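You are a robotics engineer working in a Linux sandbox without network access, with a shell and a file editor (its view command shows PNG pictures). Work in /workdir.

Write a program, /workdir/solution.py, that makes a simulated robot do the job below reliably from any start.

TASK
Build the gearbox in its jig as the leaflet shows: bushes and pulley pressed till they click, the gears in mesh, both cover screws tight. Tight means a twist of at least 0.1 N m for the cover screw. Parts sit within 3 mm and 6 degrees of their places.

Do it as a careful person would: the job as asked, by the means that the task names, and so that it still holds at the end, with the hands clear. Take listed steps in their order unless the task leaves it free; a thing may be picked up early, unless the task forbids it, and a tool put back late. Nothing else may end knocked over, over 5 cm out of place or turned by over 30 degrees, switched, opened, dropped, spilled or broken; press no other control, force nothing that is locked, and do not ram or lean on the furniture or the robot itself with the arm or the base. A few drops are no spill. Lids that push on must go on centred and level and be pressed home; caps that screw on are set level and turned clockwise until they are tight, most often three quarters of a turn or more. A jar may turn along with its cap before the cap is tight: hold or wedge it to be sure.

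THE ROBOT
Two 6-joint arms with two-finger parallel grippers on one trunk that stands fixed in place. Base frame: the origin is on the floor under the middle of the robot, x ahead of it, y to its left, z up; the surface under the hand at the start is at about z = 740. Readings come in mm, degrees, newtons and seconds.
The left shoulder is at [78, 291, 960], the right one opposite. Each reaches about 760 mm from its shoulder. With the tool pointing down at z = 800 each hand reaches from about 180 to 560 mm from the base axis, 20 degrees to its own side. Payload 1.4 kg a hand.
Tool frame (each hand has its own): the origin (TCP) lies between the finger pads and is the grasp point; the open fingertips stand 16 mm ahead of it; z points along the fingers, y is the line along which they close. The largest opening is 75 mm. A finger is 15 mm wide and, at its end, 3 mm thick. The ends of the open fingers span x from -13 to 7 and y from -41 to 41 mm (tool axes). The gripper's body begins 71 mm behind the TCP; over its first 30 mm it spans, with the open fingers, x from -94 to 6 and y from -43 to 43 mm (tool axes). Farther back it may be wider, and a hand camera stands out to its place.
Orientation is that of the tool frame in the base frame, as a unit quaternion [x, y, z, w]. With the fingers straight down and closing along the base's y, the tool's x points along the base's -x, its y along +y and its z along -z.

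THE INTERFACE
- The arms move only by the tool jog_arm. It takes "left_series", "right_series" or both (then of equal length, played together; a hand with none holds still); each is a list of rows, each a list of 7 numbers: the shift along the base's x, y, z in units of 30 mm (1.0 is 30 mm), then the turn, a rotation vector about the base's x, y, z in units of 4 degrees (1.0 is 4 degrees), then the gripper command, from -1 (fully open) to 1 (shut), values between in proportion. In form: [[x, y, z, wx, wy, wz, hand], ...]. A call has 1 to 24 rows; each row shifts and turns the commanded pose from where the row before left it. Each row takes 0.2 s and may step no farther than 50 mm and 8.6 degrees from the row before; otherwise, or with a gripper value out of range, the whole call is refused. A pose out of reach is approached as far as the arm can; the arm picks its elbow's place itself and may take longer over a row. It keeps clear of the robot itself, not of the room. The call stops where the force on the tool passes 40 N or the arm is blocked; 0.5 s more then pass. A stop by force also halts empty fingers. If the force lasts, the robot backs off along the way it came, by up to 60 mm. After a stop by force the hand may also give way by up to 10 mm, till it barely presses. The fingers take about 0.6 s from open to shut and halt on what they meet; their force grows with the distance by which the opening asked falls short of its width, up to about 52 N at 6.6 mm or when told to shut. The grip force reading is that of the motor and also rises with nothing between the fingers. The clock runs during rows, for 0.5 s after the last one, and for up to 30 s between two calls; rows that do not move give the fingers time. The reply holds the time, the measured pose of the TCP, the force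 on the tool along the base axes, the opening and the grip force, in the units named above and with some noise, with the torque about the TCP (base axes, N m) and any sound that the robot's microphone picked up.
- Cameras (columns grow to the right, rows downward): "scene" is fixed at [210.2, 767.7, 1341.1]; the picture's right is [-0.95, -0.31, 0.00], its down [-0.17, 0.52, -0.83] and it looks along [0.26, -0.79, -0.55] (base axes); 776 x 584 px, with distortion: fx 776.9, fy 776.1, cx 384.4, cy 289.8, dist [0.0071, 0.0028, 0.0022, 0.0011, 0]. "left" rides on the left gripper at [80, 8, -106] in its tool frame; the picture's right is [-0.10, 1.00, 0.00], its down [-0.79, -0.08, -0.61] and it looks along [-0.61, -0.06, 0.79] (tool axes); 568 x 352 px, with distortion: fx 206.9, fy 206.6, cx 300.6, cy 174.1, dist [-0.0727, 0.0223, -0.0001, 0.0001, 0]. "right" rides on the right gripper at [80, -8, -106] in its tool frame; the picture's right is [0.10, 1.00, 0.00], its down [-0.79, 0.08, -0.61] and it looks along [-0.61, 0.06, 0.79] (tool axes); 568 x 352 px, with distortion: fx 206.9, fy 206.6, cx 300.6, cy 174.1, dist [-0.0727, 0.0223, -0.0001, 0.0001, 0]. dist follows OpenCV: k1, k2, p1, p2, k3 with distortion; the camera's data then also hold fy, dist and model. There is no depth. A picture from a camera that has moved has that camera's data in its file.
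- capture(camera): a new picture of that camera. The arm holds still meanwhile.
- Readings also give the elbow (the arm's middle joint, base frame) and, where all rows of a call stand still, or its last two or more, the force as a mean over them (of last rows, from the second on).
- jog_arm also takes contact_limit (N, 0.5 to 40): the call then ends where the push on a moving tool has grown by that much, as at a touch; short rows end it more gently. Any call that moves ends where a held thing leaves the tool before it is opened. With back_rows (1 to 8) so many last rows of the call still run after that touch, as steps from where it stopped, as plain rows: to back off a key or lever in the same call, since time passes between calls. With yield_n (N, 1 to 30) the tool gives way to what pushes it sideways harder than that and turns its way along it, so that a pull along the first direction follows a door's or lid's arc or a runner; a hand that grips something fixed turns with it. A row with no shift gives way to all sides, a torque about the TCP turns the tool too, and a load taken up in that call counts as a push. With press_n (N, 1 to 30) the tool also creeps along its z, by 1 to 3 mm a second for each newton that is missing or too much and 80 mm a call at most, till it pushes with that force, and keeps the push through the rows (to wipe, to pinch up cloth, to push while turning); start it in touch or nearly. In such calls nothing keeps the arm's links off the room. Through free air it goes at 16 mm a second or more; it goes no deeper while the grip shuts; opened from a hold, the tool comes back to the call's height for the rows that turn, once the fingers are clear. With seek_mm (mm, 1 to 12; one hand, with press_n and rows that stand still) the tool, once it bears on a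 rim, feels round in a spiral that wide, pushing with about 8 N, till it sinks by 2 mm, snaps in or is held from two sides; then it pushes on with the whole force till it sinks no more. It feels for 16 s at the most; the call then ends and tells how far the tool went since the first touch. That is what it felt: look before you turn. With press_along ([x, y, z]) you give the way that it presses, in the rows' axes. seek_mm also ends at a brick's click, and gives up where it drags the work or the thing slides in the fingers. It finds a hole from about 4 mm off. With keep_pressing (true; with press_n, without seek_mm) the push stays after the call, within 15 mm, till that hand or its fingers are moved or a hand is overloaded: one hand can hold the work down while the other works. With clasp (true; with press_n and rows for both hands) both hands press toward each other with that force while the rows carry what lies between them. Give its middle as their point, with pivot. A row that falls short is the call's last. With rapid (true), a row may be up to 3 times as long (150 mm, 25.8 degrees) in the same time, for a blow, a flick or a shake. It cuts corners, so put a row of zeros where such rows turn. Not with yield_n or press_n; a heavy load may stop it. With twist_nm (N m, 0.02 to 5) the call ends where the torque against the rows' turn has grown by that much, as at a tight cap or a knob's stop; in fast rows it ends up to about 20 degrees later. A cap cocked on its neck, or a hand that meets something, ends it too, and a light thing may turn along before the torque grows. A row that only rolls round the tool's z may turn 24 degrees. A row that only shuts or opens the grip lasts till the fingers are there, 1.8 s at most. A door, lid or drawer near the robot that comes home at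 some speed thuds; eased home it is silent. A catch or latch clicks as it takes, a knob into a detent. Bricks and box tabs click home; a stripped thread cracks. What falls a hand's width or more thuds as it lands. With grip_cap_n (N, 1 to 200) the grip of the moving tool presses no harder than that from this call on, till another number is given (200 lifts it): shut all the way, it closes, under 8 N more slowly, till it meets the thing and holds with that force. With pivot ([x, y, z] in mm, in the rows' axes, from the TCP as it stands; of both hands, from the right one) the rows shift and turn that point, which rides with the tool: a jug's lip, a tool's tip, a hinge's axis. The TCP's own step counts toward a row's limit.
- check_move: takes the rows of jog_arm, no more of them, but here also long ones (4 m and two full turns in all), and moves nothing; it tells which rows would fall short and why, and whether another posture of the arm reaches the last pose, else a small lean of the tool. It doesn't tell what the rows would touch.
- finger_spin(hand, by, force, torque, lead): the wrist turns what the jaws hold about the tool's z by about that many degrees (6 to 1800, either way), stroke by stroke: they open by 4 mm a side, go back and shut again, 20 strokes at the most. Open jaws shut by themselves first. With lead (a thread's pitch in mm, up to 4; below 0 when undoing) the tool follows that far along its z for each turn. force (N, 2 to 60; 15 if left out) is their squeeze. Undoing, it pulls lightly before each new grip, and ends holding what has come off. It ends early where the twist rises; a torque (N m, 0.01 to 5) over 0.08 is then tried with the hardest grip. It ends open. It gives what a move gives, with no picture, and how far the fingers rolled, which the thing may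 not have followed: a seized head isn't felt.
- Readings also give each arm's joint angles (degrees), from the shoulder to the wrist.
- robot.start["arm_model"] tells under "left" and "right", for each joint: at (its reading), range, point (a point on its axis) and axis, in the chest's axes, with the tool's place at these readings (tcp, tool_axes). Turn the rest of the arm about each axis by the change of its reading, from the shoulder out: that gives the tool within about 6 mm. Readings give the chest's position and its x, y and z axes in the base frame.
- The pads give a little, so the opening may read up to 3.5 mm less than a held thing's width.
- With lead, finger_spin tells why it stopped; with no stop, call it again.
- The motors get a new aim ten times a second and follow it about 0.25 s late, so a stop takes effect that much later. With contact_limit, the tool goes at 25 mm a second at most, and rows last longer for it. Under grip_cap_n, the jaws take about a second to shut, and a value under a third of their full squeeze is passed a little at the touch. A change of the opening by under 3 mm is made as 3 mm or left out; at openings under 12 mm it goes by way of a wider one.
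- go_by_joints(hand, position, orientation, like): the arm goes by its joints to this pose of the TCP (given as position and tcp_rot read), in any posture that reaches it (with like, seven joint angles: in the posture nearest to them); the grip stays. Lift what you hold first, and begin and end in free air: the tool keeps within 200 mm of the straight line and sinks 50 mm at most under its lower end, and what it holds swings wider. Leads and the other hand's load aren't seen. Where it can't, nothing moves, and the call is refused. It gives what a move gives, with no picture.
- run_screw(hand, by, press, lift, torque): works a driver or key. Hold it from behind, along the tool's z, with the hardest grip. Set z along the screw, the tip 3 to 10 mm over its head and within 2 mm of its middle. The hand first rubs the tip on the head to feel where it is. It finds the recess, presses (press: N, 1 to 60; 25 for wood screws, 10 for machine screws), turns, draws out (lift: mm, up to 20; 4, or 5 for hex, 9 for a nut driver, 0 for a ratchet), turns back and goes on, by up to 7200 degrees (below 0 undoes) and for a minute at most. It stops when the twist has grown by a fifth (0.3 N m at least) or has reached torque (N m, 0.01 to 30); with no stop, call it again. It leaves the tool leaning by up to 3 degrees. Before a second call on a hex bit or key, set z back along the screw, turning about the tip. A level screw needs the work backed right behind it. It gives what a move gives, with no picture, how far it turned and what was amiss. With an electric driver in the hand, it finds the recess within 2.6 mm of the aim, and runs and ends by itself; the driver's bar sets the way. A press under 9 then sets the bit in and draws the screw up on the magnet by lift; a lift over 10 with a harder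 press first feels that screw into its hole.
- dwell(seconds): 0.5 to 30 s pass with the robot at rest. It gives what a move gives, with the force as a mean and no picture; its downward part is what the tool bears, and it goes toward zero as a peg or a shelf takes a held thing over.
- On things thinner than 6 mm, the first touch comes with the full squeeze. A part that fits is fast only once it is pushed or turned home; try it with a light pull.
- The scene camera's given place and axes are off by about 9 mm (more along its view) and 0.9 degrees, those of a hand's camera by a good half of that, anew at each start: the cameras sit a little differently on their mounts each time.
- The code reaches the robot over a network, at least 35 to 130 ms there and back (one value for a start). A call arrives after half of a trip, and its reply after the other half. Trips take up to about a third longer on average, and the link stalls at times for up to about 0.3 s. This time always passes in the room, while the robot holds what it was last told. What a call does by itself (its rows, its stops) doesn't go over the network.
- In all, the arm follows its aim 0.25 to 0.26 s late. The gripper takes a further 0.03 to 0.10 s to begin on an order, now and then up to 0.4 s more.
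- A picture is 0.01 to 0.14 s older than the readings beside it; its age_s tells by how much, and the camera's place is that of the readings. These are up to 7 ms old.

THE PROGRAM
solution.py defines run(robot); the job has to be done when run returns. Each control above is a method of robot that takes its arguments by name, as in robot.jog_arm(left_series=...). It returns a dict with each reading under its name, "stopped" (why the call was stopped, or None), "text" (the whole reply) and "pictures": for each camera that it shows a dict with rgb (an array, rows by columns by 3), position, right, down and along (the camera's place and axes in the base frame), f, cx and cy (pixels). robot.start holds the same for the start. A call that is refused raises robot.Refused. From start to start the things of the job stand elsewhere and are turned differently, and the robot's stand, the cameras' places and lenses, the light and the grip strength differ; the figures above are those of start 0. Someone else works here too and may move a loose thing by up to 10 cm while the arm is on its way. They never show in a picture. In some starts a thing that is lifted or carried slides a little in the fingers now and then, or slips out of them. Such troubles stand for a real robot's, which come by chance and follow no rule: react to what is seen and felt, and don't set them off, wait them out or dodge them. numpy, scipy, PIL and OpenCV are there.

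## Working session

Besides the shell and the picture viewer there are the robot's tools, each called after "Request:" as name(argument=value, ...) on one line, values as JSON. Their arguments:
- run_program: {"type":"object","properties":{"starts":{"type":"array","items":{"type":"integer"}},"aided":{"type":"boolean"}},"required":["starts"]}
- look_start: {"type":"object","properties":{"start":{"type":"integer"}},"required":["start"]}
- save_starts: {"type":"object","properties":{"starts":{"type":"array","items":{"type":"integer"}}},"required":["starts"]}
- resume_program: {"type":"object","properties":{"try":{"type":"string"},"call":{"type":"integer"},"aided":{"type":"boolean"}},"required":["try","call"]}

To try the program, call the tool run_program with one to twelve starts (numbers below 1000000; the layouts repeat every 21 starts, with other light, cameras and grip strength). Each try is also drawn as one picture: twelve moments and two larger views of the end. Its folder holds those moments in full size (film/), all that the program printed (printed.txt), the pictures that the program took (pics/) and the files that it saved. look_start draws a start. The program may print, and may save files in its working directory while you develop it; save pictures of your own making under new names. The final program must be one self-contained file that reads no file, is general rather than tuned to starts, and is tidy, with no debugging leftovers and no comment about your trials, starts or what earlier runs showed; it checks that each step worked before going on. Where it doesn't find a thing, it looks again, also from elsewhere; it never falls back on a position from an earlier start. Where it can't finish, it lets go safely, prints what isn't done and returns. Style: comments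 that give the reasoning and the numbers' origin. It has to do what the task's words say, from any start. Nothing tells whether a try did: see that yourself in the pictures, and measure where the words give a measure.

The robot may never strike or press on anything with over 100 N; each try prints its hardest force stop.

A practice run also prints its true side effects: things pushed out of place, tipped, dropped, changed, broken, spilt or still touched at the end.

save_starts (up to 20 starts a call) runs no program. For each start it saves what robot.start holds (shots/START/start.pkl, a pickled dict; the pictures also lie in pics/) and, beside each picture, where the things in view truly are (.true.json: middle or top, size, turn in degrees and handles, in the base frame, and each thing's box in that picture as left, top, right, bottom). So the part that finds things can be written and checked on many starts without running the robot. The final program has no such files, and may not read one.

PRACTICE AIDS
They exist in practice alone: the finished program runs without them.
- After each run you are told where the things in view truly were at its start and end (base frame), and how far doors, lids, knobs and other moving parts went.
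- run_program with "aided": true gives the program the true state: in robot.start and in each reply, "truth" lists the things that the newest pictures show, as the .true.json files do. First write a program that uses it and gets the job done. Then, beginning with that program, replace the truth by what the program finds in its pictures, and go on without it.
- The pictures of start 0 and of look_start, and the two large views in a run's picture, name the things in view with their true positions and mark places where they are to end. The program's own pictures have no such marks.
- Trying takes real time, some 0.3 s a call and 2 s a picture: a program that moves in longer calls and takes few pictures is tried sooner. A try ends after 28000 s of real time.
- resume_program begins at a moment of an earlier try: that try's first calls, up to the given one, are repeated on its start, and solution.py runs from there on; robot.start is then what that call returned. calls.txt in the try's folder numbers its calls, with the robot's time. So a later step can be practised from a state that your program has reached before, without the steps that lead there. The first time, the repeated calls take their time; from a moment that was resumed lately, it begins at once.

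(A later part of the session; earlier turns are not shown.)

```bash
cd /workdir; cat src/k_hands.py
```

```text
from j_plan import *
# ---------------------------------------------------------------- taking, holding and putting down

# Where to try a part that misses its hole, in mm outward along the camera's view and across it. The chamfers
# catch it from a millimetre off. The camera judges distance worst, and a part that bears down slides outward.
SEARCH = np.array([(-0.4, 0), (-1.6, 0), (0.8, 0), (-2.8, 0), (-0.6, 1.2), (-0.6, -1.2), (2.1, 0), (-4, 0), (-2.2, 1.2),
                   (-2.2, -1.2), (1, 1.3), (1, -1.3), (3.5, 0), (-5.3, 0), (-0.6, 2.4), (-0.6, -2.4)])


class Hands(Survey):
    """Takes parts and brings them to where they are wanted."""

    def locate(self, part, view, known, doubt=0.0):
        """Refine where a part lies, from a new view; with a `doubt` in mm, search that far first. A view at
        a flat angle says little about the distance, which then stays near that of the pose `known`."""
        sighting, before = [(view, self.scene(view))], part.T
        if len(Edges(view, [part], sighting[0][1], 1.5)) < 0.35 * len(Edges(view, [part], [self.fixtures["bench"], part], 1.5)):
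            self.tell("hidden", part.name)
            return
        share, seen = self.fit_outline(part, sighting, doubt, known, 0.5 if view.matched else 0.9), part.T
        self.tell("locate", part.name, round(share, 2), step_between(before, part.T), view.matched)
        if part.name == "screw" and doubt and lean(seen) > 45:
            # From afar its head is easily taken for its tip.
            part.T = lying(*apply(seen, (0, 0, 33.3))[:2], heading(seen[:, 2]) + 180)
            if self.fit_outline(part, sighting, doubt) > max(share + 0.05, MATCH):
                raise Failed("the screw lies the other way round")
        part.T = seen if share > MATCH else before
        if share <= MATCH:
            raise Lost(part, "is no longer where it was")

    def take(self, part, stop):
        arm = stop.arm
        self.make_room(arm)
        part.T = stop.part_T
        target = lambda height=0.0: shifted(part.T @ stop.grip.T, height * UP)
        # The camera looks 34 degrees flatter than the fingers point: under 20 degrees, a look from above comes first.
        sight = unit(stop.T[:3, :3] @ ((0, 0, 12) - arm.calibration.mount[:3, 3]))
        if part.name not in RACK and (stop.hidden or sight[2] > -0.33):
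            view = self.peer(part.centre, 150, 70, arm=arm)
            if view:
                self.locate(part, view, part.T, 6)
        known = part.T
        self.travel(arm, target(stop.rise), stop.opening)
        for height in (7, 0):
            view = self.look(arm)
            if part.name not in RACK:
                self.locate(part, view, known, 6 if height else 0)
            arm.line(target(height), 40 if height else 12, learn=0.5)
        arm.settle(target(), 1.2, 0.8)
        self.tell("at grasp", step_between(arm.T, target()))
        arm.jog([], 0, rest=7)
        self.tell("opening", arm.opening, stop.grip.width)
        if not -3.5 < arm.opening - stop.grip.width < 1.5:
            raise Lost(part, "is not between the fingers")
        stood, nominal = part.T, inverse(stop.grip.T)
        arm.held, arm.held_at = part, nominal
        self.look(arm)
        # The pads centre the part and square it to them; in their plane it stays as it stood.
        arm.carry(part, nudged(nominal, step_between(nominal, inverse(arm.T) @ stood) * [1, 0, 1, 0, 1, 0]))
        arm.line(shifted(arm.T, stop.rise * UP), 30, learn=0.5)
        self.check_hold(arm)

    def check_hold(self, arm):
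        """See how the held part sits in the fingers; it may have slid down between the pads."""
        part, arm.held_at = arm.held, arm.taken_at
        if arm.opening < 4:
            raise arm.loss()
        view = self.look(arm)
        sighting = [(view, self.scene(view))]
        fit = lambda: fit_thing(part, sighting, spread_of(arm.T, (0.6, 0.3, 0.6), (0.3, 0.7, 0.3), part.at - apply(arm.T, (0, 0, 10))))
        share = fit()
        arm.held_at = inverse(arm.T) @ part.T
        self.tell("in hand", part.name, round(share, 2), step_between(arm.taken_at, arm.held_at), arm.opening, self.truth(part))
        if share < 0.5:
            part.T = arm.T @ arm.taken_at
            seek_thing(part, sighting, np.outer(np.arange(0, 9, 0.6), -UP), range(-16, 17, 2), arm.T[:3, 1])
            other = fit()
            self.tell("slid?", round(other, 2), step_between(arm.taken_at, inverse(arm.T) @ part.T))
            if other > max(0.6, share + 0.25):
                arm.carry(part, inverse(arm.T) @ part.T)
        arm.place(arm.T)

    def hold_over(self, place):
        self.travel(place.arm, shifted(place.part_T @ inverse(place.arm.held_at), place.rise * UP))
        self.check_hold(place.arm)

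    def carry(self, part, pick, place):
        """Take a part at one stop and hold it above the other."""
        self.tell("=====", part.name, self.describe(pick), "->", self.describe(place))
        part.attempts.append((pick.arm, pick.T))
        self.take(part, pick)
        self.hold_over(place)

    def hover(self, arm, goal, height, within=0.5):
        """Hold the part `height` above the pose `goal`, by sight."""
        self.lower(arm, goal, height, 30, learn=0.5)
        self.check_hold(arm)
        arm.settle(shifted(goal @ inverse(arm.held_at), height * UP), within)
        self.tell("hover", step_between(arm.held.T, shifted(goal, height * UP)))

    def lower(self, arm, goal, height, speed=12, **options):
        """Send the held part straight to `height` above `goal`; gives the height that it got to."""
        arm.line(shifted(goal @ inverse(arm.held_at), height * UP), speed, **options)
        return arm.held.at[2] - goal[2, 3]

    def thread(self, arm, goal, mouth, force):
        """Start the held part into its hole, or onto its shaft, which it meets `mouth` mm above `goal`.

        The arm is too soft to slide a part about, so it sets it down, bears on it to let the chamfers
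        guide it, and lifts it to try again a little aside. Gives the goal as it was found."""
        across = unit(arm.T[:3, 1] * (1, 1, 0))
        outward = np.cross(across, UP)
        outward *= np.sign(outward @ (arm.at - BASES[arm.side]))
        for number, aside in enumerate(SEARCH @ [outward, across]):
            aim = shifted(goal, aside)
            if number % 4 == 0:
                self.hover(arm, aim, mouth + 3)
            else:
                self.lower(arm, aim, mouth + 3, learn=0.2)
                arm.settle(shifted(aim @ inverse(arm.held_at), (mouth + 2.5) * UP), 0.6, 1.2, 2)
            height = self.lower(arm, aim, mouth - 4.5, 10)
            self.tell("try", number, aside[:2], arm.held.at - goal[:3, 3])
            for _ in range(2):
                if height > mouth - 3.2:
                    arm.push(-force / 2 * UP, arm.held_at[:3, 3], 2)
                    height = arm.held.at[2] - goal[2, 3]
                    self.tell("  pushed", arm.held.at - goal[:3, 3], arm.force)
            if height < mouth - 3.2:
                return shifted(goal, (arm.held.at - goal[:3, 3]) * [0.5, 0.5, 0])
            self.lower(arm, aim, mouth + 3, 20)
        raise Failed(f"the {arm.held.name} would not go in")

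    def let_go(self, arm, at, rise):
        """Open a little, leaving the part at the pose `at`, and go straight up."""
        arm.held.T = at
        arm.carry(None)
        arm.jog([], arm.opening + 8, rest=5)
        arm.line(shifted(arm.T, rise * UP), 30, learn=0.3)

    def set_down(self, place):
        """Leave the held part on the bench, or a shaft in the rack."""
        arm, part = place.arm, place.arm.held
        if part.name in RACK:
            self.thread(arm, place.part_T, 13.7, 4)
        else:
            self.hover(arm, place.part_T, 4, 1.0)
        self.lower(arm, place.part_T, -1.5)
        self.let_go(arm, place.part_T, place.rise)

    def put_aside(self, arm):
        """Free a hand of the part that it holds."""
        part, grip = arm.held, Grip(inverse(arm.held_at), arm.opening, 0)
        planner, part.lift = Planner(self, part), Part(part.name, part.T).lift
        for rest in [pose(self.jig + RACK[part.name])] if part.name in RACK else planner.rests():
            place = cheapest(planner.stops(arm, grip, rest, 15 + 15 * (part.name in RACK)))
            if place and place.room > 5:
                self.tell("===== aside", part.name, self.describe(place))
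                self.hold_over(place)
                return self.set_down(place)
        raise Failed(f"there is no place to put the {part.name} down")

    def free_hands(self):
        """After a mishap: put down what is held, and let go of anything that was being grasped."""
        for arm in self.arms.values():
            if arm.held:
                self.put_aside(arm)
            elif arm.grip == 1 and arm.opening > 2:
                arm.set_opening(arm.opening + 8)
            if arm.at[2] < TABLE + 130:
                self.look(arm)
                self.back_out(arm)

    def bring(self, part, goal, rise):
        """Carry a part to `rise` mm above `goal`, by way of a rest if need be. Gives the stop there."""
        for _ in range(4):
            pick, place, final = Planner(self, part).first_leg(goal, rise)
            self.carry(part, pick, place)
            if final:
                return place
            self.set_down(place)
            part.attempts.pop()
        raise Failed(f"the {part.name} gets no nearer to its place")

    def press_home(self, arm, part, opening):
        """Press on a part's top with the fingertips till the snap is heard. The kit's push fits take up to 25 N
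        and begin to hold a millimetre above their seats."""
        R = arm.T[:3, :3]
        corner = min(((4, 0, 13), (-3.8, 0, 13)), key=lambda corner: R[2] @ corner)
        on_top = pose(part.at + (part.high[2] + 1 + 3) * UP - R @ corner, R)
        for forces in ((24, 32), (30, 36), (36, 36)):
            arm.line(shifted(on_top, 7 * UP), 30, learn=0.3)
            if "snap" in arm.heard:
                break
            arm.set_opening(opening)
            self.look(arm)
            arm.settle(shifted(on_top, 4 * UP), 0.8, 1.5)
            arm.line(shifted(on_top, -3 * UP), 12)
            self.tell("on top", step_between(on_top, arm.T), arm.force)
            for force in forces:
                if "snap" not in arm.heard:
                    arm.push(-force * UP, corner, 5, and_back=True)
                    self.tell("press", force, step_between(on_top, arm.T), arm.force, arm.heard)
        arm.line(shifted(on_top, 14 * UP), 30, learn=0.3)
        if "snap" not in arm.heard:
            raise Failed(f"the {part.name} did not click")

    def find_again(self, part):
        """Look for a part that is not where it was: near there first, then over the whole bench."""
        self.parts.remove(part)
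        near, wanted = np.r_[part.at[:2], TABLE], [part.name]
        self.keep_off = [Thing("part", [box((-130, 130), (-130, 130), (0, 27), UNKNOWN)], pose(near))]
        views = [view for view in (self.peer(near, 240, 70), self.peer(near, 200, 50)) if view]
        # On its way it may have pushed others aside.
        for other in [other for other in self.parts if other.at[2] < TABLE + 3 and norm(other.at - near) < 200]:
            seen, before = [(view, self.things + view.hands) for view in views], other.T
            if sum(len(Edges(view, [other], scene, 1.5)) for view, scene in seen) > 40 and self.fit_outline(other, seen, 4) < 0.3:
                self.tell("  neighbour gone", other.name, self.truth(other))
                self.parts.remove(other)
                wanted.append(other.name)
            other.T = before
        low, high = self.jig[:2] + OUR_SIDE
        wanted = self.find_in(views, wanted, np.maximum(near[:2] - 160, low), np.minimum(near[:2] + 160, high))
        if wanted:
            self.find_parts(wanted)
        self.keep_off = []
        self.tell("found again", part.name, near, self.truth(self.parts[-1]))

    def persist(self, work, *arguments):
        """Do some work, and try it again after putting right what went wrong."""
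        for attempts_left in reversed(range(6)):
            try:
                return work(*arguments)
            except Failed as trouble:
                self.tell("LOST" if isinstance(trouble, Lost) else "FAILED", trouble)
                if not attempts_left:
                    raise
                self.free_hands()
                if isinstance(trouble, Lost):
                    self.find_again(trouble.part)
```

```bash
cd /workdir; cat src/l_job.py; cat dry.py; cat dev_run.py
```

```text
from k_hands import *
# ---------------------------------------------------------------- the job

class Step:
    """One part of the leaflet: its place (y from the jig's middle, foot above the bench) and how far above that it
    first meets its hole or shaft. A gear meets the teeth of its mate `mesh` mm above its place. Where the fingers
    can't follow a part right down, it is let go `drop` mm above its place."""

    def __init__(self, name, y, foot, mouth, mesh=0, teeth=0, drop=0):
        self.name, self.y, self.foot, self.mouth, self.mesh, self.teeth, self.drop = name, y, foot, mouth, mesh, teeth, drop
        self.rise = max(20, mouth - drop + (16 if name in RACK else 8))
        self.pressed = name in ("bush", "pulley")

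    def goal(self, jig, height=0.0):
        return upright(*(jig + (0, self.y, self.foot + height)), 90)


# The leaflet's order, with the kit's measures.
LEAFLET = [Step("case", 0, 10, 7), Step("bush", 31.5, 12, 6), Step("bush", 0, 12, 6), Step("bush", -31.5, 12, 6),
           Step("stepped shaft", 31.5, 12, 14), Step("short shaft", 0, 12, 14), Step("black shaft", -31.5, 12, 14),
           Step("cream gear", 0, 26, 32), Step("pinion", 31.5, 26, 46, mesh=8, teeth=12), Step("spacer", -31.5, 26, 52, drop=8),
           Step("blue gear", -31.5, 35, 43, mesh=17, teeth=30), Step("cover", 0, 36, 23),
           Step("screw", 65, 29, 30, drop=17), Step("screw", -65, 29, 30, drop=17), Step("pulley", 31.5, 60, 12)]
COVER_TOP = TABLE + 59
THREAD = 6.2            # mm that a screw's head stands proud before it is turned; the pitch is 1 mm
TIGHT_TWIST = 0.1       # N m, from the task


class Job(Hands):
    """Builds the gearbox."""

    def __init__(self, robot):
        super().__init__(robot)
        self.built = {}                     # the part that each finished step has put in

    def loose(self, name):
        return [part for part in self.parts if part.name == name and part not in self.built.values()]

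    def fetch_early(self, step):
        """Bring forward the parts for a step that the growing gearbox would keep from the hands."""
        earlier = LEAFLET[:LEAFLET.index(step)]
        then = [thing for thing in self.things if thing.name not in {other.name for other in earlier} - {step.name}]
        then += [Part(other.name, other.goal(self.jig)) for other in earlier]
        for part in self.loose(step.name):
            later = Planner(self, part, then)
            if not later.can_take():
                pick, place = Planner(self, part).to_rest(step.goal(self.jig, step.drop), step.rise, later=later)
                self.tell("early", part.name, part.at, pick is not None)
                if pick:
                    self.carry(part, pick, place)
                    self.set_down(place)
                    part.attempts.clear()

    def mesh(self, arm, goal, step):
        """Lower a gear between the teeth of its mate, turning it where tooth meets tooth. Bearing on the mate
        may drag that along, so every other turn is made lifted. Gives the goal turned to suit."""
        self.lower(arm, goal, step.mesh + 2, 25)
        for number in range(14):
            # Steps of 0.38 of a tooth never come back to the same place.
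            aim = goal @ upright(0, 0, 0, wrap(0.38 * number, 1) * 360 / step.teeth)
            if arm.calibration.joints_for(aim @ inverse(arm.held_at))[1] < 0.5:
                continue
            if number % 2 == 0 < number:
                self.lower(arm, arm.held.T, 3)
                self.lower(arm, aim, step.mesh + 2)
            height = self.lower(arm, aim, step.mesh - 6)
            self.tell("mesh", number, round(height, 1), arm.force)
            if height < step.mesh - 3:
                return aim
        raise Failed(f"the {step.name} would not mesh")

    def slide_home(self, step, place):
        """Take the held part from above its place down to where it is let go."""
        arm = place.arm
        goal = self.thread(arm, place.part_T, step.mouth - step.drop, 1.2 if step.name == "screw" else 4)
        if step.teeth:
            goal = self.mesh(arm, goal, step)
        if step.drop or step.pressed:
            self.tell("down", round(self.lower(arm, goal, 0, 20), 1), arm.force)
            return
        # A close fit binds now and then; a small twist frees it.
        for twist, depth in ((0, 3), (1, 3), (-1, 3), (2, 5), (-2, 5), (0, 7)):
            height = self.lower(arm, goal @ upright(0, 0, 0, twist), -depth, 12 if twist else 20)
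            self.tell("down", twist, round(height, 1), arm.force)
            if height < 2:
                return
        raise Failed(f"the {step.name} sticks {height:.0f} mm above its place")

    def measure(self, part, view, expected):
        """How much of a part's outline a view shows near the pose `expected`, and how much higher it stands."""
        part.T = expected
        share = fit_thing(part, [(view, self.scene(view))], spread_of(shift=(0.4, 0.4, 3), turns=(1, 1, 0.3), lever=part.at - part.centre))
        self.tell("measure", part.name, round(share, 2), step_between(expected, part.T), self.truth(part))
        height, part.T = part.at[2] - expected[2, 3], expected
        return share, height

    def confirm(self, arm, part, expected, highest):
        """See that a part sits at the pose `expected`, if need be from elsewhere too. It may have stuck up to `highest` mm above."""
        stuck, outward = (MATCH + 0.1, None), heading(expected[:3, 3] - BASES[arm.side])
        for aside in (None, 0, 50, -50):
            view = self.look(arm) if aside is None else self.peer(apply(expected, part.middle), 130, 45, outward + aside)
            if view:
                share, height = self.measure(part, view, expected)
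                if share > MATCH and abs(height) < 2:
                    return
                for higher in np.arange(3, highest, 3) if aside is not None else ():
                    share, height = self.measure(part, view, shifted(expected, higher * UP))
                    stuck = max(stuck, (share, higher + height), key=lambda pair: pair[0])
        part.T = shifted(expected, (stuck[1] or 0) * UP)
        if stuck[1] is None:
            raise Lost(part, "is not in its place")
        raise Failed(f"the {part.name} stands {stuck[1]:.0f} mm too high")

    def insert(self, step):
        """Put a part for this step in its place and see that it is there. Gives the part."""
        part = min(self.loose(step.name), key=lambda part: norm(part.at - step.goal(self.jig)[:3, 3]) + 150 * len(part.attempts))
        place = self.bring(part, step.goal(self.jig, step.drop), step.rise)
        arm, part.lift = place.arm, step.rise + step.drop
        seat = shifted(place.part_T, (THREAD * (step.name == "screw") - step.drop) * UP)
        arm.heard.clear()
        try:
            self.slide_home(step, place)
        except Lost:
            # Lost right over its place, it may well have fallen into it.
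            arm.line(shifted(place.T, place.rise * UP), 30, learn=0.3)
            self.confirm(arm, part, seat, step.mouth)
        except Failed:
            self.lower(arm, place.part_T, place.rise, 20)
            raise
        else:
            self.let_go(arm, seat, 12 if step.pressed else place.rise)
            if not step.pressed:
                self.confirm(arm, part, seat, step.mouth)
        if step.pressed:
            # The pulley is pressed to both sides of its shaft.
            self.press_home(arm, part, 0 if step.name == "bush" else 12)
            self.tell("pressed", self.measure(part, self.look(arm), seat))
        return part

    def strokes(self, screw):
        """The arm and the pitch with which a screw's head can be turned farthest in one stroke, and the yaws of that."""
        head, best = np.r_[screw.at[:2], COVER_TOP + 3], (np.inf,)
        for arm, pitch in itertools.product(self.arms.values(), range(15, 56, 5)):
            yaws = heading(head - BASES[arm.side]) + np.arange(90, -91, -7.5)
            poses, space = np.array([tool_over(head, yaw, pitch) for yaw in yaws]), Space(arm, 18, self.obstacles(screw))
            costs = [cost if cost < np.inf and space.room(T) > 2 else np.inf for cost, T in zip(strain(arm, poses, 20), poses)]
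            for first, count in itertools.product(range(len(yaws)), range(5, 24, 2)):
                if first + count <= len(yaws):
                    cost = max(costs[first:first + count]) + 48 / (count - 1) + ((pitch - 25) / 15) ** 2
                    best = min(best, (cost, arm, pitch, yaws[first:first + count]), key=lambda plan: plan[0])
        if best[0] == np.inf:
            raise Failed("no hand can turn the screw")
        self.tell("strokes", best[0], best[1].side, best[2], best[3][[0, -1]])
        return best[1:]

    def stroke(self, arm, poses, screw, bear):
        """Take a screw's head at the first of the tool's poses and turn it through the others; with `bear`, feel
        for the cover first. Gives the turns made and the twist at the end, or None if the head was missed."""
        arm.settle(shifted(poses[0], 2 * UP), 1, 1.5, 3)
        arm.line(poses[0], 8)
        if bear:
            arm.push(-1.5 * UP, rows=2)
        miss, made = step_between(poses[0], arm.T), None
        if norm(miss[:2]) < 2.6 and miss[2] < 1.6:
            arm.jog([], 0, rest=4)
            start = arm.T
            if 8.4 < arm.opening < 11:
                arm.follow([arm.calibration.joints_for(T)[0] for T in poses[1:]])
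                if arm.opening > 8.2:
                    made = -step_between(start, arm.T)[5] / 360, arm.torque[2] + np.cross(arm.at - screw.at, arm.force)[2] / 1000
        self.tell("stroke", miss[:3], arm.opening, np.array(made or 0) * 100)
        arm.set_opening(18)
        gone = np.argmin([norm(step_between(arm.T, T)[3:]) for T in poses])
        back = [shifted(poses[gone], 3.5 * UP)] + [shifted(T, 3.5 * UP) for T in poses[gone:0:-1]] + [shifted(poses[0], 2 * UP)]
        arm.follow([arm.calibration.joints_for(T)[0] for T in back], learn=0.2)
        return made

    def tighten(self, screw, seat):
        """Run a screw down by its head and tighten it.

        No hand can stand upright over the jig, as the driver and the wrist's own roll would need, so the leaning hand
        swings about the screw in strokes. Rubber pads that squeeze the 9.6 mm head with over 50 N slip only at about
        twice the twist asked for, and that is too little to strip the thread. So the strokes go on well past the
        count of turns that seats the screw, till its twist has been felt more than once."""
        arm, pitch, yaws = self.strokes(screw)
        at = lambda height, yaw: tool_over(np.r_[seat[:2, 3], COVER_TOP + height], yaw, pitch)
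        self.make_room(arm)
        self.travel(arm, at(20, yaws[0]), 18)
        proud, twists, made = screw.at[2] - seat[2, 3], [], None
        for number in range(int(16 * 360 / (yaws[0] - yaws[-1]))):
            if number % 3 == 0 or proud < 1 or not made:
                share, higher = self.measure(screw, self.look(arm), shifted(seat, max(proud, 0) * UP))
                if share > MATCH and higher > 2:
                    proud = min(THREAD, max(proud, 0) + higher)
            # The pads take the lower part of the head, and press the screw into its thread at first.
            height = max(proud - 1, 0.3)
            made = self.stroke(arm, [at(height, yaws[0])] + [at(height - (1 if proud > 5 else 0.3), yaw) for yaw in yaws], screw, proud < 2)
            if made:
                proud -= made[0]
                twists.append((proud, made[1]))
                # The joints' friction shows in the reading, as the strokes on the free screw tell.
                friction = np.median([twist for left, twist in twists if left > 1] or [0.03])
                felt = sum(left < 0.8 and twist - friction > TIGHT_TWIST for left, twist in twists)
                if proud < (-1.2 if felt > 1 else -2.6):
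                    self.tell("tight", proud, felt, friction * 100)
                    arm.line(at(12, yaws[0]), 30, learn=0.3)
                    return self.confirm(arm, screw, seat, THREAD + 3)
        raise Failed("the screw does not run down")

    def do(self, step):
        """One step of the leaflet. A screw that is in its hole already is only tightened."""
        started = [part for part in self.loose(step.name) if step.name == "screw" and lean(part.T) < 45
                   and norm(part.at - step.goal(self.jig)[:3, 3]) < THREAD + 2]
        part = started[0] if started else self.insert(step)
        if step.name == "screw":
            self.tighten(part, step.goal(self.jig))
        if step.name == "case":
            self.landmarks.append(part)
        self.built[step] = part

    def leave(self):
        """Put down whatever is held and take the hands away."""
        for arm in self.arms.values():
            try:
                self.free_hands()
                self.park(arm)
            except Failed as trouble:
                print(f"While clearing away: {trouble}.")
                if arm.held:
                    arm.line(shifted(arm.T, (TABLE - arm.held.at[2]) * UP), 20, contact_limit=6)
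                    self.let_go(arm, arm.held.T, 40)

    def build(self):
        try:
            self.survey()
            self.tell("found", *(f"\n  {part.name} {self.truth(part)}" for part in self.parts))
            for step in LEAFLET:
                if step.name not in RACK:
                    self.persist(self.fetch_early, step)
            for step in LEAFLET:
                self.persist(self.do, step)
            print("The gearbox is built.")
        except (Failed, self.robot.Refused) as trouble:
            print(f"Gave up: {trouble}. Not done:", ", ".join(step.name for step in LEAFLET if step not in self.built))
        if self.fixtures:
            self.leave()


def run(robot):
    Job(robot).build()
"""dry.py seed0 seed1 [real|rand]: kinematic dry run of the job (no pictures); real = the 21 layouts, rand = random layouts"""
import sys,time;sys.path.insert(0,'/workdir/src')
from dev_run import *
from devlib import layout
class Bot:
    class Refused(Exception): pass
    def __init__(s):
        s.T={k:forward(k,np.array([15. if k=='left' else -15,0,95,72,0,0]))[0] for k in SIDES};s.o=dict(left=75,right=75);s.t=0;s.n=0;s.start=s.rep();s.width=9.2;s.short=0
    def rep(s,txt=''):
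        r=dict(stopped=None,text=txt)
        for k in SIDES: r.update({k+'_position':s.T[k][:3,3],k+'_tcp_rot':Rotation.from_matrix(s.T[k][:3,:3]).as_quat(),k+'_opening':s.o[k],k+'_force':[0,0,0],k+'_ft_torque':[0,0,0]})
        return r
    def jog_arm(s,**k):
        side='left' if 'left_series' in k else 'right';rows=np.array(k[side+'_series']);assert len(rows)<=24;s.t+=.2*len(rows)+.6;s.n+=1
        for r in rows:
            T=nudged(s.T[side],r[:6]*[30,30,30,4,4,4])
            if joints_for(side,T)[1]<-.3: s.short+=1;return s.rep('out of reach')
            s.T[side]=T
        s.o[side]=max(37.5*(1-rows[-1,6]),s.width if rows[-1,6]==1 else 0);return s.rep('heard: snap')
class Dry(Job):
    truth=lambda s,p:''
    describe=Dev.describe
    def tell(s,*a):
        if a[0]=='=====': s.out.append('%s %s%s'%(a[1][:3],a[2][0],a[2].split()[2][1:])+('!%s'%a[2].split('room')[1][:3] if float(a[2].split('room')[1].split()[0])<3 else ''))
        elif a[0] in('FAILED','LOST'): s.out.append('<<%s>>'%a[1])
        elif a[0] in('entry','back out'): s.out[-1]+='^' if a[0]=='entry' else '~'
        elif a[0]=='early': s.out.append('EARLY' if a[3] else 'NOEARLY')
        elif a[0]=='strokes': s.out.append('[%d]'%(a[4][0]-a[4][1]))
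        if s.verbose: print(*a)
    def look(s,arm): arm.place(arm.calibration.tool(arm.joints,arm.play));return True
    def locate(s,*a): pass
    def check_hold(s,arm): pass
    def confirm(s,*a): pass
    def measure(s,part,view,e): part.T=e;return 1,0
    def survey(s): pass
    def take(s,part,stop): s.robot.width=stop.grip.width;super().take(part,stop);s.robot.width=9.2 if 0 else stop.grip.width
    def tighten(s,screw,seat):
        arm,pitch,yaws=s.strokes(screw);s.make_room(arm);s.travel(arm,tool_over(np.r_[seat[:2,3],COVER_TOP+20],yaws[0],pitch),18)
        arm.follow([arm.calibration.joints_for(tool_over(np.r_[seat[:2,3],COVER_TOP+12],yaws[0],pitch))[0]]);screw.T=seat
    def persist(s,work,*a):
        try: return work(*a)
        except Failed as t:
            s.tell('FAILED','%s @%s'%(t,[tuple((p.centre-s.jig)[:2].round().astype(int).tolist()) for p in s.loose(a[0].name)]));raise
Arm.DRAG=Arm.DRAG*0;Arm.push=lambda *a,**k:0;Arm.bias=lambda s,j:0*j
def setup(seed,mode):
    g=np.random.default_rng(seed);j=Dry(Bot());j.out=[''];j.verbose=0
    jig,parts=layout(seed%21);j.fixtures=fx=fixtures(jig)
    for p in parts:
        if p.name=='screw':
            c=p.centre
            for _ in range(50):
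                y=g.uniform(0,360);p.T=lying(*(c-16.7*circle(np.radians(y)))[:2],y)
                if min(gap_to(apply(p.T,p.skin),o).min() for o in [*parts,*fx.values()] if o is not p and o.name not in('bench','leaflet'))>3: break
    if mode=='rand':
        pool={}
        for n in range(21):
            jg,ps=layout(n)
            for p in ps: pool.setdefault(p.name if p.name in('case','cover') else 'x',[]).append((p.centre[:2]-jg,heading(p.T[:3,0])))
        done=[p for p in parts if p.name in RACK]
        for p in sorted(parts,key=lambda p:-p.reach):
            if p.name in RACK: continue
            while 1:
                P=pool.get(p.name,pool['x']);c,y=P[g.integers(len(P))];c=c+jig+g.normal(0,12,2);y=y+g.normal(0,8) if p.reach>60 else g.uniform(0,360)
                p.T=lying(*(c-16.7*circle(np.radians(y))[:2]),y) if p.name=='screw' else upright(*c,TABLE,y);sk=apply(p.T,p.skin)
                if min(norm(c-b[:2]) for b in BASES.values())<690 and c[0]>283 and sk[:,0].min()>jig[0]-238 and c[0]<jig[0]+132 and c[1]>jig[1]-290 and min(gap_to(sk,o).min() for o in done)>15 and min(gap_to(sk,fx[k]).min() for k in('jig','rack','holder','other kit'))>8: break
            done.append(p)
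    j.parts=parts
    x=max([g.uniform(115,165)]+[(apply(p.T,p.skin)[:,0].max()-jig[0]+15) for p in parts if -250<p.at[1]-jig[1]<190])
    fx['leaflet']=Thing('leaflet',[sheet(-1,-215,215)],upright(jig[0]+x,jig[1]-25,TABLE,0))
    for arm in j.arms.values():
        c=arm.calibration;c.values[0]+=g.normal(0,1,6)*[.4,.6,.6,2.5,1.5,2];c.values[3,:3]+=g.normal(0,1,3)*[3,2.5,4]+[3.5*c.values[0,3],0,0];c.values[4,:3]+=g.normal(0,1,3)*[3,3.5,5];arm.note(j.robot.start)
    return j
if __name__=='__main__':
  for seed in range(int(sys.argv[1]),int(sys.argv[2])):
    j=setup(seed,sys.argv[3]);j.verbose=len(sys.argv)>4;t=time.process_time()
    import io,contextlib
    with contextlib.redirect_stdout(sys.stdout if j.verbose else io.StringIO()): j.build()
    print(seed,'L%d'%(seed%21),'OK' if len(j.built)==15 else 'FAIL','|'.join(j.out),'t%.0f short%d cpu%.0f'%(j.robot.t,j.robot.short,time.process_time()-t),flush=True)
"""runs the job from src with logging; truth (if aided) is only logged"""
import sys,os,pickle,time,traceback; sys.path.insert(0,'/workdir/src')
from l_job import *
np.set_printoptions(linewidth=220,suppress=True,precision=1)
KIND={'gearbox case':'case','gearbox cover':'cover','flanged bush':'bush','cream double gear':'cream gear','brass pinion':'pinion','gear spacer':'spacer','cover screw':'screw','red pulley':'pulley'}
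def log(*a):
    with open('log.txt','a') as f: print(*[round(float(x),2) if isinstance(x,(float,np.floating)) else x for x in a],file=f)
class Spy:
    def __init__(s,robot): s.r=robot;s.start=robot.start;s.Refused=robot.Refused;s.known={};s.n=0;s.pics=0;s.truth=robot.start.get('truth');s.t=0
    def __getattr__(s,name):
        def f(**k):
            r=getattr(s.r,name)(**k);s.n+=1;s.last=r;s.t=r.get('time_s',s.t)
            if r.get('truth'): s.truth=r['truth']
            if name=='capture': s.pics+=1
            else:
                h=[l for l in r['text'].split('\n') if l.startswith('heard') or 'out of reach' in l]
                if h or r['stopped']: log('  !!',s.n,*h,(r['stopped'] or '')[:110])
            return r
        return f
JIG={0:(540,40),12:(540,40),15:(540,40),1:(590,-10),2:(590,-10),20:(590,-10),3:(540,90),4:(490,90),5:(490,-10),6:(490,40),19:(490,40),7:(590,-60),16:(590,-60),18:(590,-60),8:(490,-60),17:(490,-60),9:(540,-10),11:(540,-10),10:(590,-110),13:(540,-60),14:(540,-110)}
class Dev(Job):
    @property
    def off(s): return s.jig-[*JIG[int(os.getcwd().split('start')[-1])%21],740]
    def tell(s,*a):
        if a[0]=='look' and (a[2] and norm(a[4][:3])<1.5 or a[3]<25): return
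        if a[0] in('candidate','fingers'): return
        log(*a,*(['#%d t%.0f cpu%.0f'%(s.robot.n,s.robot.t,time.process_time())] if a[0] in('=====','LOST','strokes','jig') else []))
    def truth(s,p):
        ts=[t for t in s.robot.truth or [] if KIND.get(t['name'],t['name'])==p.name]
        if not ts: return 'est %s'%p.centre
        t=min(ts,key=lambda t:norm(np.array(t['centre'])+s.off-p.centre))
        return 'true %s tilt %s yaw %s | err %s lean %.1f'%(np.array(t['centre']),t.get('tilt'),t.get('yaw'),p.centre-s.off-t['centre'],lean(p.T))
    def describe(s,st):
        T=st.T;yaw=heading(np.cross(T[:3,1],UP));p=np.degrees(np.arctan2(T[:3,2]@circle(np.radians(yaw)),-T[2,2]))
        return '%s y%d p%d at%s room%.1f least%.1f'%(st.arm.side[0],yaw,round(p),T[:3,3].round(),st.room,st.least)
    def look(s,arm):
        v=super().look(arm)
        with open('log.pkl','ab') as f: pickle.dump(dict(name='%d'%s.robot.n,count=s.robot.pics,pic={k:x for k,x in s.robot.last['pictures'][arm.side].items() if k!='rgb'},side=arm.side,T=v.T,opening=arm.opening,mount=arm.calibration.mount,jig=s.jig,truth=s.robot.truth,held=arm.held and arm.held.name,parts=[(p.name,p.T.copy()) for p in s.parts]),f)
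        return v
def run(robot):
    j=Dev(Spy(robot))
    try: j.build()
    except Exception: log(traceback.format_exc());print('EXC')
    log('END calls',j.robot.n,'pics',j.robot.pics,'t',j.robot.t,'cpu',time.process_time(),'MB',__import__('resource').getrusage(0).ru_maxrss//1024)
```

```bash
cd /workdir; cat src/d_colours.py src/e_vision.py
```

```text
from c_shapes import *
# ---------------------------------------------------------------- colours

# A shade is log(red / green), log(blue / green) and the log of the brightness, each less that of the
# bench in the same picture, which takes out light and colour cast. For each material: the middles and
# spreads of its shades, measured in pictures. Metal mirrors what is near it, and the cover shows what is under it.
SHADES = {
    GREEN: [((0, 0, 0), (0.045, 0.035, 0.2))],
    WHITE: [((0.4, 0.14, 0.66), (0.04, 0.035, 0.16)), ((0.35, 0.12, 0.1), (0.04, 0.04, 0.28))],
    BROWN: [((0.78, -0.15, -0.35), (0.08, 0.08, 0.3))],
    BLACK: [((0.37, 0.21, -0.43), (0.05, 0.04, 0.27)), ((0.3, 0.09, -1.06), (0.12, 0.09, 0.3))],
    BRASS: [((0.3, -0.52, -0.45), (0.11, 0.1, 0.21)), ((0.46, -0.26, 0.29), (0.06, 0.11, 0.28)), ((0.53, -1, -1.12), (0.12, 0.24, 0.3))],
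    RED: [((1.6, 0.16, -0.3), (0.28, 0.07, 0.25)), ((1.91, 0.09, -1.16), (0.34, 0.11, 0.29))],
    BLUE: [((-0.07, 0.66, 0.09), (0.08, 0.08, 0.2)), ((-0.26, 0.73, -0.58), (0.13, 0.1, 0.26))],
    CREAM: [((0.43, 0.04, 0.66), (0.04, 0.03, 0.2)), ((0.42, -0.05, -0.11), (0.05, 0.06, 0.28))],
    STEEL: [((0.38, 0.12, 0.45), (0.04, 0.04, 0.27)), ((0.29, 0.04, -0.11), (0.07, 0.04, 0.2)), ((0.59, -0.03, -0.3), (0.09, 0.05, 0.13))],
    GLASS: [((0.21, 0.18, 0.21), (0.04, 0.03, 0.13)), ((0.11, 0.13, 0.01), (0.035, 0.03, 0.12)), ((0.32, 0.25, 0.1), (0.04, 0.03, 0.2))],
}


def bench_shade(shades):
    """The commonest of a picture's clearly green shades; the walls are a much paler green."""
    some = cv2.blur(shades, (3, 3))[::3, ::3].reshape(-1, 3)
    usual = np.array([-0.38, -0.23, 4.4])
    some = np.vstack([some[(np.abs(some - usual) < (0.19, 0.17, 1.5)).all(1)], usual])
    middle = np.median(some[some[:, 0] <= np.percentile(some[:, 0], 30)], axis=0)
    for _ in range(4):
        middle = np.median(np.vstack([some[(np.abs(some - middle) < (0.06, 0.05, 0.5)).all(1)], middle]), axis=0)
    return middle.astype(np.float32)


def classify(rgb):
    """A picture's colours evened out for finding edges, and how well (0 to 255) each material suits each pixel."""
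    logs = np.log(rgb + np.float32(8))                                      # the offset calms the grain in the dark
    shades = np.dstack([logs[..., 0] - logs[..., 1], logs[..., 2] - logs[..., 1], logs.mean(2)])
    bench = bench_shade(shades)
    planes = cv2.split(shades - bench)
    likely = np.zeros((UNKNOWN + 1, *rgb.shape[:2]), np.float32)
    for material, clusters in SHADES.items():
        for middle, spread in clusters:
            far = sum(((plane - m) / s) ** 2 for plane, m, s in zip(planes, middle, spread))
            likely[material] = np.maximum(likely[material], 1 / (1 + far / 10))
    likely = (255.5 * (likely / likely.max(0)) ** 3).astype(np.uint8)
    colour = np.sqrt(rgb / np.exp(bench[2]), dtype=np.float32)
    return 2 * colour - colour.mean(2, keepdims=True), np.moveaxis(likely, 0, 2)
from c_shapes import *
from d_colours import *
# ---------------------------------------------------------------- pictures and model fitting

class View:
    """One picture with the pose T of its camera (x right, y down, z along the view)."""

    def __init__(self, picture, side=None):
        self.side, self.rgb = side, picture["rgb"]
        self.height, self.width = self.rgb.shape[:2]
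        self.focal = np.array([picture["f"], picture.get("fy", picture["f"])])
        self.centre = np.array([picture["cx"], picture["cy"]])
        self.dist = np.array(picture.get("dist", np.zeros(5)), float)
        axes = np.array([picture["right"], picture["down"], picture["along"]]).T
        self.given = pose(picture["position"], Rotation.from_matrix(axes).as_matrix())
        self.T, self.hands = self.given.copy(), []
        self.colour, self.likely = classify(self.rgb)
        light = (self.rgb / np.float32(255)) ** 2.2
        self.light = 2 * light - light.mean(2, keepdims=True)               # with hue counting double

    @property
    def eye(self):
        return self.T[:3, 3]

    def project(self, points):
        """Pixels of base-frame points; those behind or far beside the lens land far outside."""
        local = (np.atleast_2d(points) - self.eye) @ self.T[:3, :3]
        depth = np.maximum(local[:, 2], 0.4 * norm(local[:, :2]) + 1e-6)
        x, y = local[:, 0] / depth, local[:, 1] / depth
        k1, k2, p1, p2, k3 = self.dist
        rr = x * x + y * y
        gain = 1 + rr * (k1 + rr * (k2 + rr * k3))
        bent = np.stack([x * gain + 2 * p1 * x * y + p2 * (rr + 2 * x * x),
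                         y * gain + 2 * p2 * x * y + p1 * (rr + 2 * y * y)], axis=1)
        return bent * self.focal + self.centre

    def rays(self, pixels):
        flat = (np.atleast_2d(pixels) - self.centre) / self.focal
        flat = cv2.undistortPointsIter(flat[:, None], np.eye(3), self.dist, None, None,
                                       (cv2.TERM_CRITERIA_COUNT, 12, 0))[:, 0]
        return unit(np.c_[flat, np.ones(len(flat))]) @ self.T[:3, :3].T

    def open_to(self, things):
        """A mask of the pixels that none of the things covers."""
        pixels = np.dstack(np.meshgrid(np.arange(1.5, self.width, 4), np.arange(1.5, self.height, 4)))
        free = cast(self.eye, self.rays(pixels.reshape(-1, 2)), things)[2].reshape(pixels.shape[:2]) < 0
        return cv2.erode(cv2.resize(free.astype(np.uint8), None, fx=4, fy=4, interpolation=cv2.INTER_NEAREST), np.ones((7, 7)))

    def cover_up(self, mask, thing):
        """Take a small thing out of such a mask."""
        for solid in thing.solids:
            pixels = self.project(apply(thing.T, solid.corners))
            if self.shows(pixels).any():
                outline = cv2.convexHull(np.rint(pixels).astype(np.int32))
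                cv2.fillConvexPoly(mask, outline, 0)
                cv2.polylines(mask, [outline], True, 0, 5)

    def shows(self, pixels, margin=0):
        return ((pixels >= margin) & (pixels <= np.array([self.width, self.height]) - 1 - margin)).all(-1)

    def slopes(self, points):
        """Pixels per mm that each point moves along the base axes: n x 2 x 3."""
        here = self.project(points)
        return np.stack([(self.project(points + 0.01 * axis) - here) / 0.01 for axis in np.eye(3)], axis=2)


def sample(image, pixels):
    pixels = pixels.astype(np.float32)
    return cv2.remap(image, pixels[..., 0], pixels[..., 1], cv2.INTER_CUBIC, borderMode=cv2.BORDER_REPLICATE)


class Edges:
    """The outline points of some things that a view should show, given all the things there are."""

    def __init__(self, view, things, scene, spacing=2.5):
        self.view = view
        points, tangents, owners, bevels = [np.zeros((0, 3))], [np.zeros((0, 3))], [np.zeros(0, int)], [np.zeros(0)]
        for thing in things:
            eye = apply(inverse(thing.T), view.eye)
            for solid in thing.solids:
                for p, t in solid.outline(eye, lambda at: spacing * norm(at - eye) / view.focal[0]):
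                    points.append(apply(thing.T, p))
                    tangents.append(t @ thing.T[:3, :3].T)
                    owners.append(np.full(len(p), scene.index(thing)))
                    bevels.append(np.full(len(p), solid.bevel))
        points, tangents, owners = np.vstack(points), np.vstack(tangents), np.concatenate(owners)
        pixels = view.project(points)
        keep = view.shows(pixels, 4)
        self.points, self.pixels, self.owners = points[keep], pixels[keep], owners[keep]
        along = unit(view.project(self.points + 0.1 * tangents[keep]) - self.pixels)
        self.normals = along[:, ::-1] * [1, -1]
        # The models are good to half a millimetre, so close to the lens misses are counted in coarser pixels.
        distance = norm(self.points - view.eye)
        self.coarse = np.maximum(1, 0.53 * view.focal[0] / distance)
        self.sides = np.zeros((len(self.points), 2), int)
        if not len(self.points):
            return
        # Probe 1.5 pixels to either side: an edge counts where two materials meet, one of them
        # this thing's, and nothing else stands in front.
        wide = 1.5 + 0.5 * np.concatenate(bevels)[keep] * view.focal[0] / distance
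        probes = self.pixels + np.array([-wide, wide])[..., None] * self.normals
        depth, material, owner = (a.reshape(2, -1) for a in cast(view.eye, view.rays(probes.reshape(-1, 2)), scene))
        mine = owner == self.owners
        slack = 3 + 0.04 * distance
        hidden = ((depth < distance - np.where(mine, 2.5 * slack, slack)).any(0))
        self.sides = material.T
        self.keep(mine.any(0) & ~hidden & (material[0] != material[1]))

    def keep(self, which):
        for name in ("points", "pixels", "normals", "coarse", "sides", "owners"):
            setattr(self, name, getattr(self, name)[which])

    def __len__(self):
        return len(self.points)

    def agreement(self, pixels):
        """How well (0 to 1) the two materials flank each edge, were it at these pixels (... x n x 2)."""
        view, product = self.view, 1.0
        for column, sign in enumerate((-1, 1)):
            u, v = np.moveaxis(np.rint(pixels + sign * 1.8 * self.normals).astype(int), -1, 0)
            u, v = u.clip(0, view.width - 1), v.clip(0, view.height - 1)
            own, rival = (view.likely[v, u, self.sides[:, side]] / 255 for side in (column, 1 - column))
            product = product * np.where(self.sides[:, column] == UNKNOWN, 1 - rival, own * (1 - 0.7 * rival))
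        return np.sqrt(product)

    def measure(self, reach):
        """Search `reach` pixels across each edge. Gives the pixels found and their weights."""
        steps = np.arange(-reach - 2, reach + 2.01, 0.5)
        across = self.normals * self.coarse[:, None]
        line = self.pixels + steps[:, None, None] * across
        colour = sample(self.view.colour, line)
        change = norm(colour[2:] - colour[:-2])
        contrast = norm(colour[4:] - colour[:-4])[2:-2]
        fits = self.agreement(line[4:-4])
        score = fits * change[3:-3] / (change[3:-3] + 0.15) * np.exp(-0.3 * (steps[4:-4, None] / reach) ** 2)
        n, best = np.arange(len(self)), score.argmax(0)
        # A lens blurs the light itself, so the edge lies where that, not the picture's value, changes
        # fastest from the one side's colour to the other's.
        light = sample(self.view.light, line)
        # Round steel fades into the bench that it mirrors, so there only the hue marks the edge.
        mirroring = (np.sort(self.sides, axis=1) == (GREEN, STEEL)).all(1)
        light[:, mirroring] /= np.maximum(light[:, mirroring].sum(2, keepdims=True), 1e-3)
        direction = unit(light[best + 7, n] - light[best + 1, n])
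        near = np.clip(best + 4 + np.arange(-4, 5)[:, None], 1, len(steps) - 2)
        rate = np.sum((light[near + 1, n] - light[near - 1, n]) * direction, axis=2)
        top = rate[1:-1].argmax(0) + 1
        before, peak, after = rate[top - 1, n], rate[top, n], rate[top + 1, n]
        fine = np.clip(0.5 * (before - after) / np.minimum(before - 2 * peak + after, -1e-6), -1, 1)
        offset = steps[best + 4] + 0.5 * (top - 4 + fine)
        weight = fits[best, n] * np.clip(contrast[best, n] / 0.25, 0, 1)
        return self.pixels + offset[:, None] * across, np.where(weight > 0.15, weight, 0.0)


EDGE_NOISE = 0.5        # pixels; neighbouring edge points err together, so more than one point's scatter


def edge_rows(edges, found, points, about):
    """Misses in pixels of edge points now at `points`, and their change with a nudge about `about`."""
    across = edges.normals / edges.coarse[:, None]
    miss = np.sum((found - edges.view.project(points)) * across, axis=1)
    slope = np.einsum("ni,nij->nj", across, edges.view.slopes(points))
    return miss, np.c_[slope, np.radians(np.cross(points - about, slope))]


def robust(miss, weight, reach):
    return weight / (1 + (miss / (0.25 + 0.17 * reach)) ** 2) ** 2 / EDGE_NOISE ** 2


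def searches(start):
    """Search widths in pixels, narrowing from `start`."""
    return [r for r in (20, 12, 7, 4) if r < 1.4 * start] + [2.5, 1.5]


def swing_view(view, landmarks, scene, spread):
    """Turn a view's camera, by up to `spread` degrees each way, to where the landmarks match best."""
    edges = Edges(view, landmarks, scene, 5)
    if len(edges) < 10:
        return
    rows = np.radians(np.cross((edges.points - view.eye)[:, None], view.slopes(edges.points)))
    steps = np.linspace(-spread, spread, 2 * int(np.ceil(spread / 0.7)) + 1)
    turns = np.array(list(itertools.product(steps, repeat=3)))
    turns = turns[norm(turns) <= 1.1 * spread]
    scores = [edges.agreement(edges.pixels - np.einsum("nij,kj->kni", rows, some)).sum(1) for some in np.array_split(turns, 8)]
    view.T = nudged(view.T, np.r_[0, 0, 0, turns[np.concatenate(scores).argmax()]])


def fit_view(view, landmarks, scene, prior, spread, start=4, nearest=-np.inf):
    """Move a view's camera till the landmarks' outlines match. The camera is expected at `prior`
    with the covariance `spread`; scene() lists all things that may hide the landmarks.

    Gives what the picture alone says (a stiffness and a pull at the pose found) and how many
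    of how many edge points match."""
    stiffness = np.linalg.inv(spread)
    seen, matched, expected = np.zeros((6, 6)), 0, 0
    for reach in searches(start):
        edges = Edges(view, landmarks, scene(), 2.5 if reach < 4 else 4)
        edges.keep(edges.points[:, 2] > nearest)
        if len(edges) < 6:
            break
        found, weight = edges.measure(reach)
        for _ in range(4):
            miss, rows = edge_rows(edges, found, edges.points, view.eye)
            w = robust(miss, weight, reach)
            seen = (rows.T * w) @ rows
            view.T = nudged(view.T, np.linalg.solve(seen + stiffness, stiffness @ step_between(view.T, prior) - (rows.T * w) @ miss))
        matched, expected = int(np.sum((np.abs(miss) < 1) & (weight > 0))), len(edges)
    return seen, stiffness @ step_between(prior, view.T), matched, expected


def disc(radius):
    """Level shifts of up to `radius` mm, about a pixel apart."""
    steps = np.linspace(-radius, radius, 2 * int(np.ceil(radius / 0.8)) + 1)
    return np.array([(x, y, 0) for x in steps for y in steps if np.hypot(x, y) <= 1.05 * radius])


def seek_thing(thing, sightings, shifts, turns=(0,), axis=UP):
    """Move a thing by that of the shifts, and that of the turns about `axis`, at which its outline
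    is best flanked by the right colours."""
    start, middle, best = thing.T, apply(thing.T, thing.middle), -np.inf
    for angle in turns:
        thing.T = pose(middle, turn(angle * axis)) @ shifted(start, -middle)
        score = -1e-3 * norm(shifts)
        for view, scene in sightings:
            edges = Edges(view, [thing], scene, 1.5 if thing.reach < 40 else 5)
            if len(edges) > 3:
                score += edges.agreement(edges.pixels + np.einsum("nij,kj->kni", view.slopes(edges.points), shifts)).sum(1)
        if score.max() > best:
            best, found = score.max(), shifted(thing.T, shifts[score.argmax()])
    thing.T = found


def fit_thing(thing, sightings, spread, prior=None):
    """Move a thing till its outline matches in all sightings, each a view and the things it shows.

    It is expected at `prior`, or else where it is now, with the covariance `spread`. Gives the share
    of the outline that matches."""
    prior, stiffness = thing.T if prior is None else prior, np.linalg.inv(spread)
    for reach in searches(4):
        measured = []
        for view, scene in sightings:
            edges = Edges(view, [thing], scene, 1.5 if thing.reach < 40 else 2.5)
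            if len(edges) > 3:
                measured.append((edges, apply(inverse(thing.T), edges.points), *edges.measure(reach)))
        for _ in range(4):
            normal, wish, matched, expected = stiffness, stiffness @ step_between(thing.T, prior), 0, 0
            for edges, local, found, weight in measured:
                miss, rows = edge_rows(edges, found, apply(thing.T, local), thing.at)
                w = robust(miss, weight, reach) * (0.6 if thing.reach < 40 else 1)
                normal, wish = normal + (rows.T * w) @ rows, wish + (rows.T * w) @ miss
                matched, expected = matched + np.sum((np.abs(miss) < 1) & (weight > 0)), expected + len(edges)
            thing.T = nudged(thing.T, np.linalg.solve(normal, wish))
    return matched / max(expected, 8)


def spread_of(R=np.eye(3), shift=(0, 0, 0), turns=(0, 0, 0), lever=(0, 0, 0)):
    """Covariance of a nudge whose standard deviations are given along the axes R. The turns are
    about a point from which `lever` leads to the pose's origin."""
    axes = np.kron(np.eye(2), R[:3, :3])
    axes[:3, 3:] = np.radians(np.cross(R[:3, :3].T, lever)).T
    return axes @ np.diag(np.maximum(np.r_[shift, turns], 0.01) ** 2) @ axes.T


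class Chart:
    """A level grid on which several views are laid. Only what truly stands at the grid's height shows at
    the same place in all of them."""

    STEP = 1.5

    def __init__(self, low, high):
        self.low = np.asarray(low, float)
        self.points = np.dstack(np.meshgrid(*(np.arange(a, b, self.STEP) for a, b in zip(low, high)), indexing="ij"))

    def shares(self, masks, height, materials):
        """How much each point looks like one of the materials. `masks` maps each view to its usable pixels."""
        points = np.c_[self.points.reshape(-1, 2), np.full(self.points[..., 0].size, TABLE + height)]
        total, weights = 0.0, 0.02
        for view, mask in masks.items():
            pixels = view.project(points).reshape(self.points.shape).astype(np.float32)
            # A view counts by its pixels per square mm there.
            weight = view.focal[0] ** 2 * (view.eye[2] - TABLE) / norm(points - view.eye).reshape(pixels.shape[:2]) ** 3
            weight = weight * cv2.remap(mask, pixels, None, cv2.INTER_NEAREST)
            total = total + weight * cv2.remap(view.likely[..., materials].max(2), pixels, None, cv2.INTER_LINEAR) / 255
            weights = weights + weight
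        return total / weights

    def patches(self, shares, thinnest):
        """The points of each connected patch that is at least `thinnest` mm wide, largest first."""
        brush = cv2.getStructuringElement(cv2.MORPH_ELLIPSE, (2 * int(thinnest / self.STEP / 2) + 1,) * 2)
        count, labels = cv2.connectedComponents(cv2.morphologyEx((shares > 0.5).astype(np.uint8), cv2.MORPH_OPEN, brush))
        return sorted((self.points[labels == n] for n in range(1, count)), key=len, reverse=True)

    def plate(self, view):
        """Where a view shows the jig's white plate with green all round it."""
        masks = {view: np.ones((view.height, view.width), np.uint8)}
        summed = lambda shares, x, y: cv2.boxFilter(shares, -1, (int(y / self.STEP), int(x / self.STEP)), normalize=False)
        plate, green = self.shares(masks, 10, [WHITE, BROWN]), self.shares(masks, 0, [GREEN])
        score = summed(plate - green, 96, 190) * (summed(green, 140, 234) - summed(green, 110, 204))
        return self.points.reshape(-1, 2)[score.argmax()]

    def foot_of_sheet(self, masks, width):
        """The middle and the yaw of the line on which a white sheet of this width stands, facing the robot."""
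        white = self.shares(masks, 0, [WHITE, CREAM, STEEL]) - self.shares(masks, 0, [GREEN])
        along, behind = np.meshgrid(np.arange(-width / 2, width / 2, self.STEP), np.arange(-9, 9.1, self.STEP))
        best = -np.inf,
        for yaw in np.arange(-15, 15.1):
            cells = np.rint(np.dstack([behind, along]) @ turn((0, 0, yaw))[:2, :2].T / self.STEP).astype(int)
            half = np.abs(cells).max((0, 1))
            kernel = np.zeros(2 * half + 1)
            kernel[cells[..., 0] + half[0], cells[..., 1] + half[1]] = np.sign(behind)
            score = cv2.filter2D(white, -1, kernel, borderType=cv2.BORDER_CONSTANT)
            best = max(best, (score.max(), *self.points.reshape(-1, 2)[score.argmax()], yaw))
        return best[1:]
```

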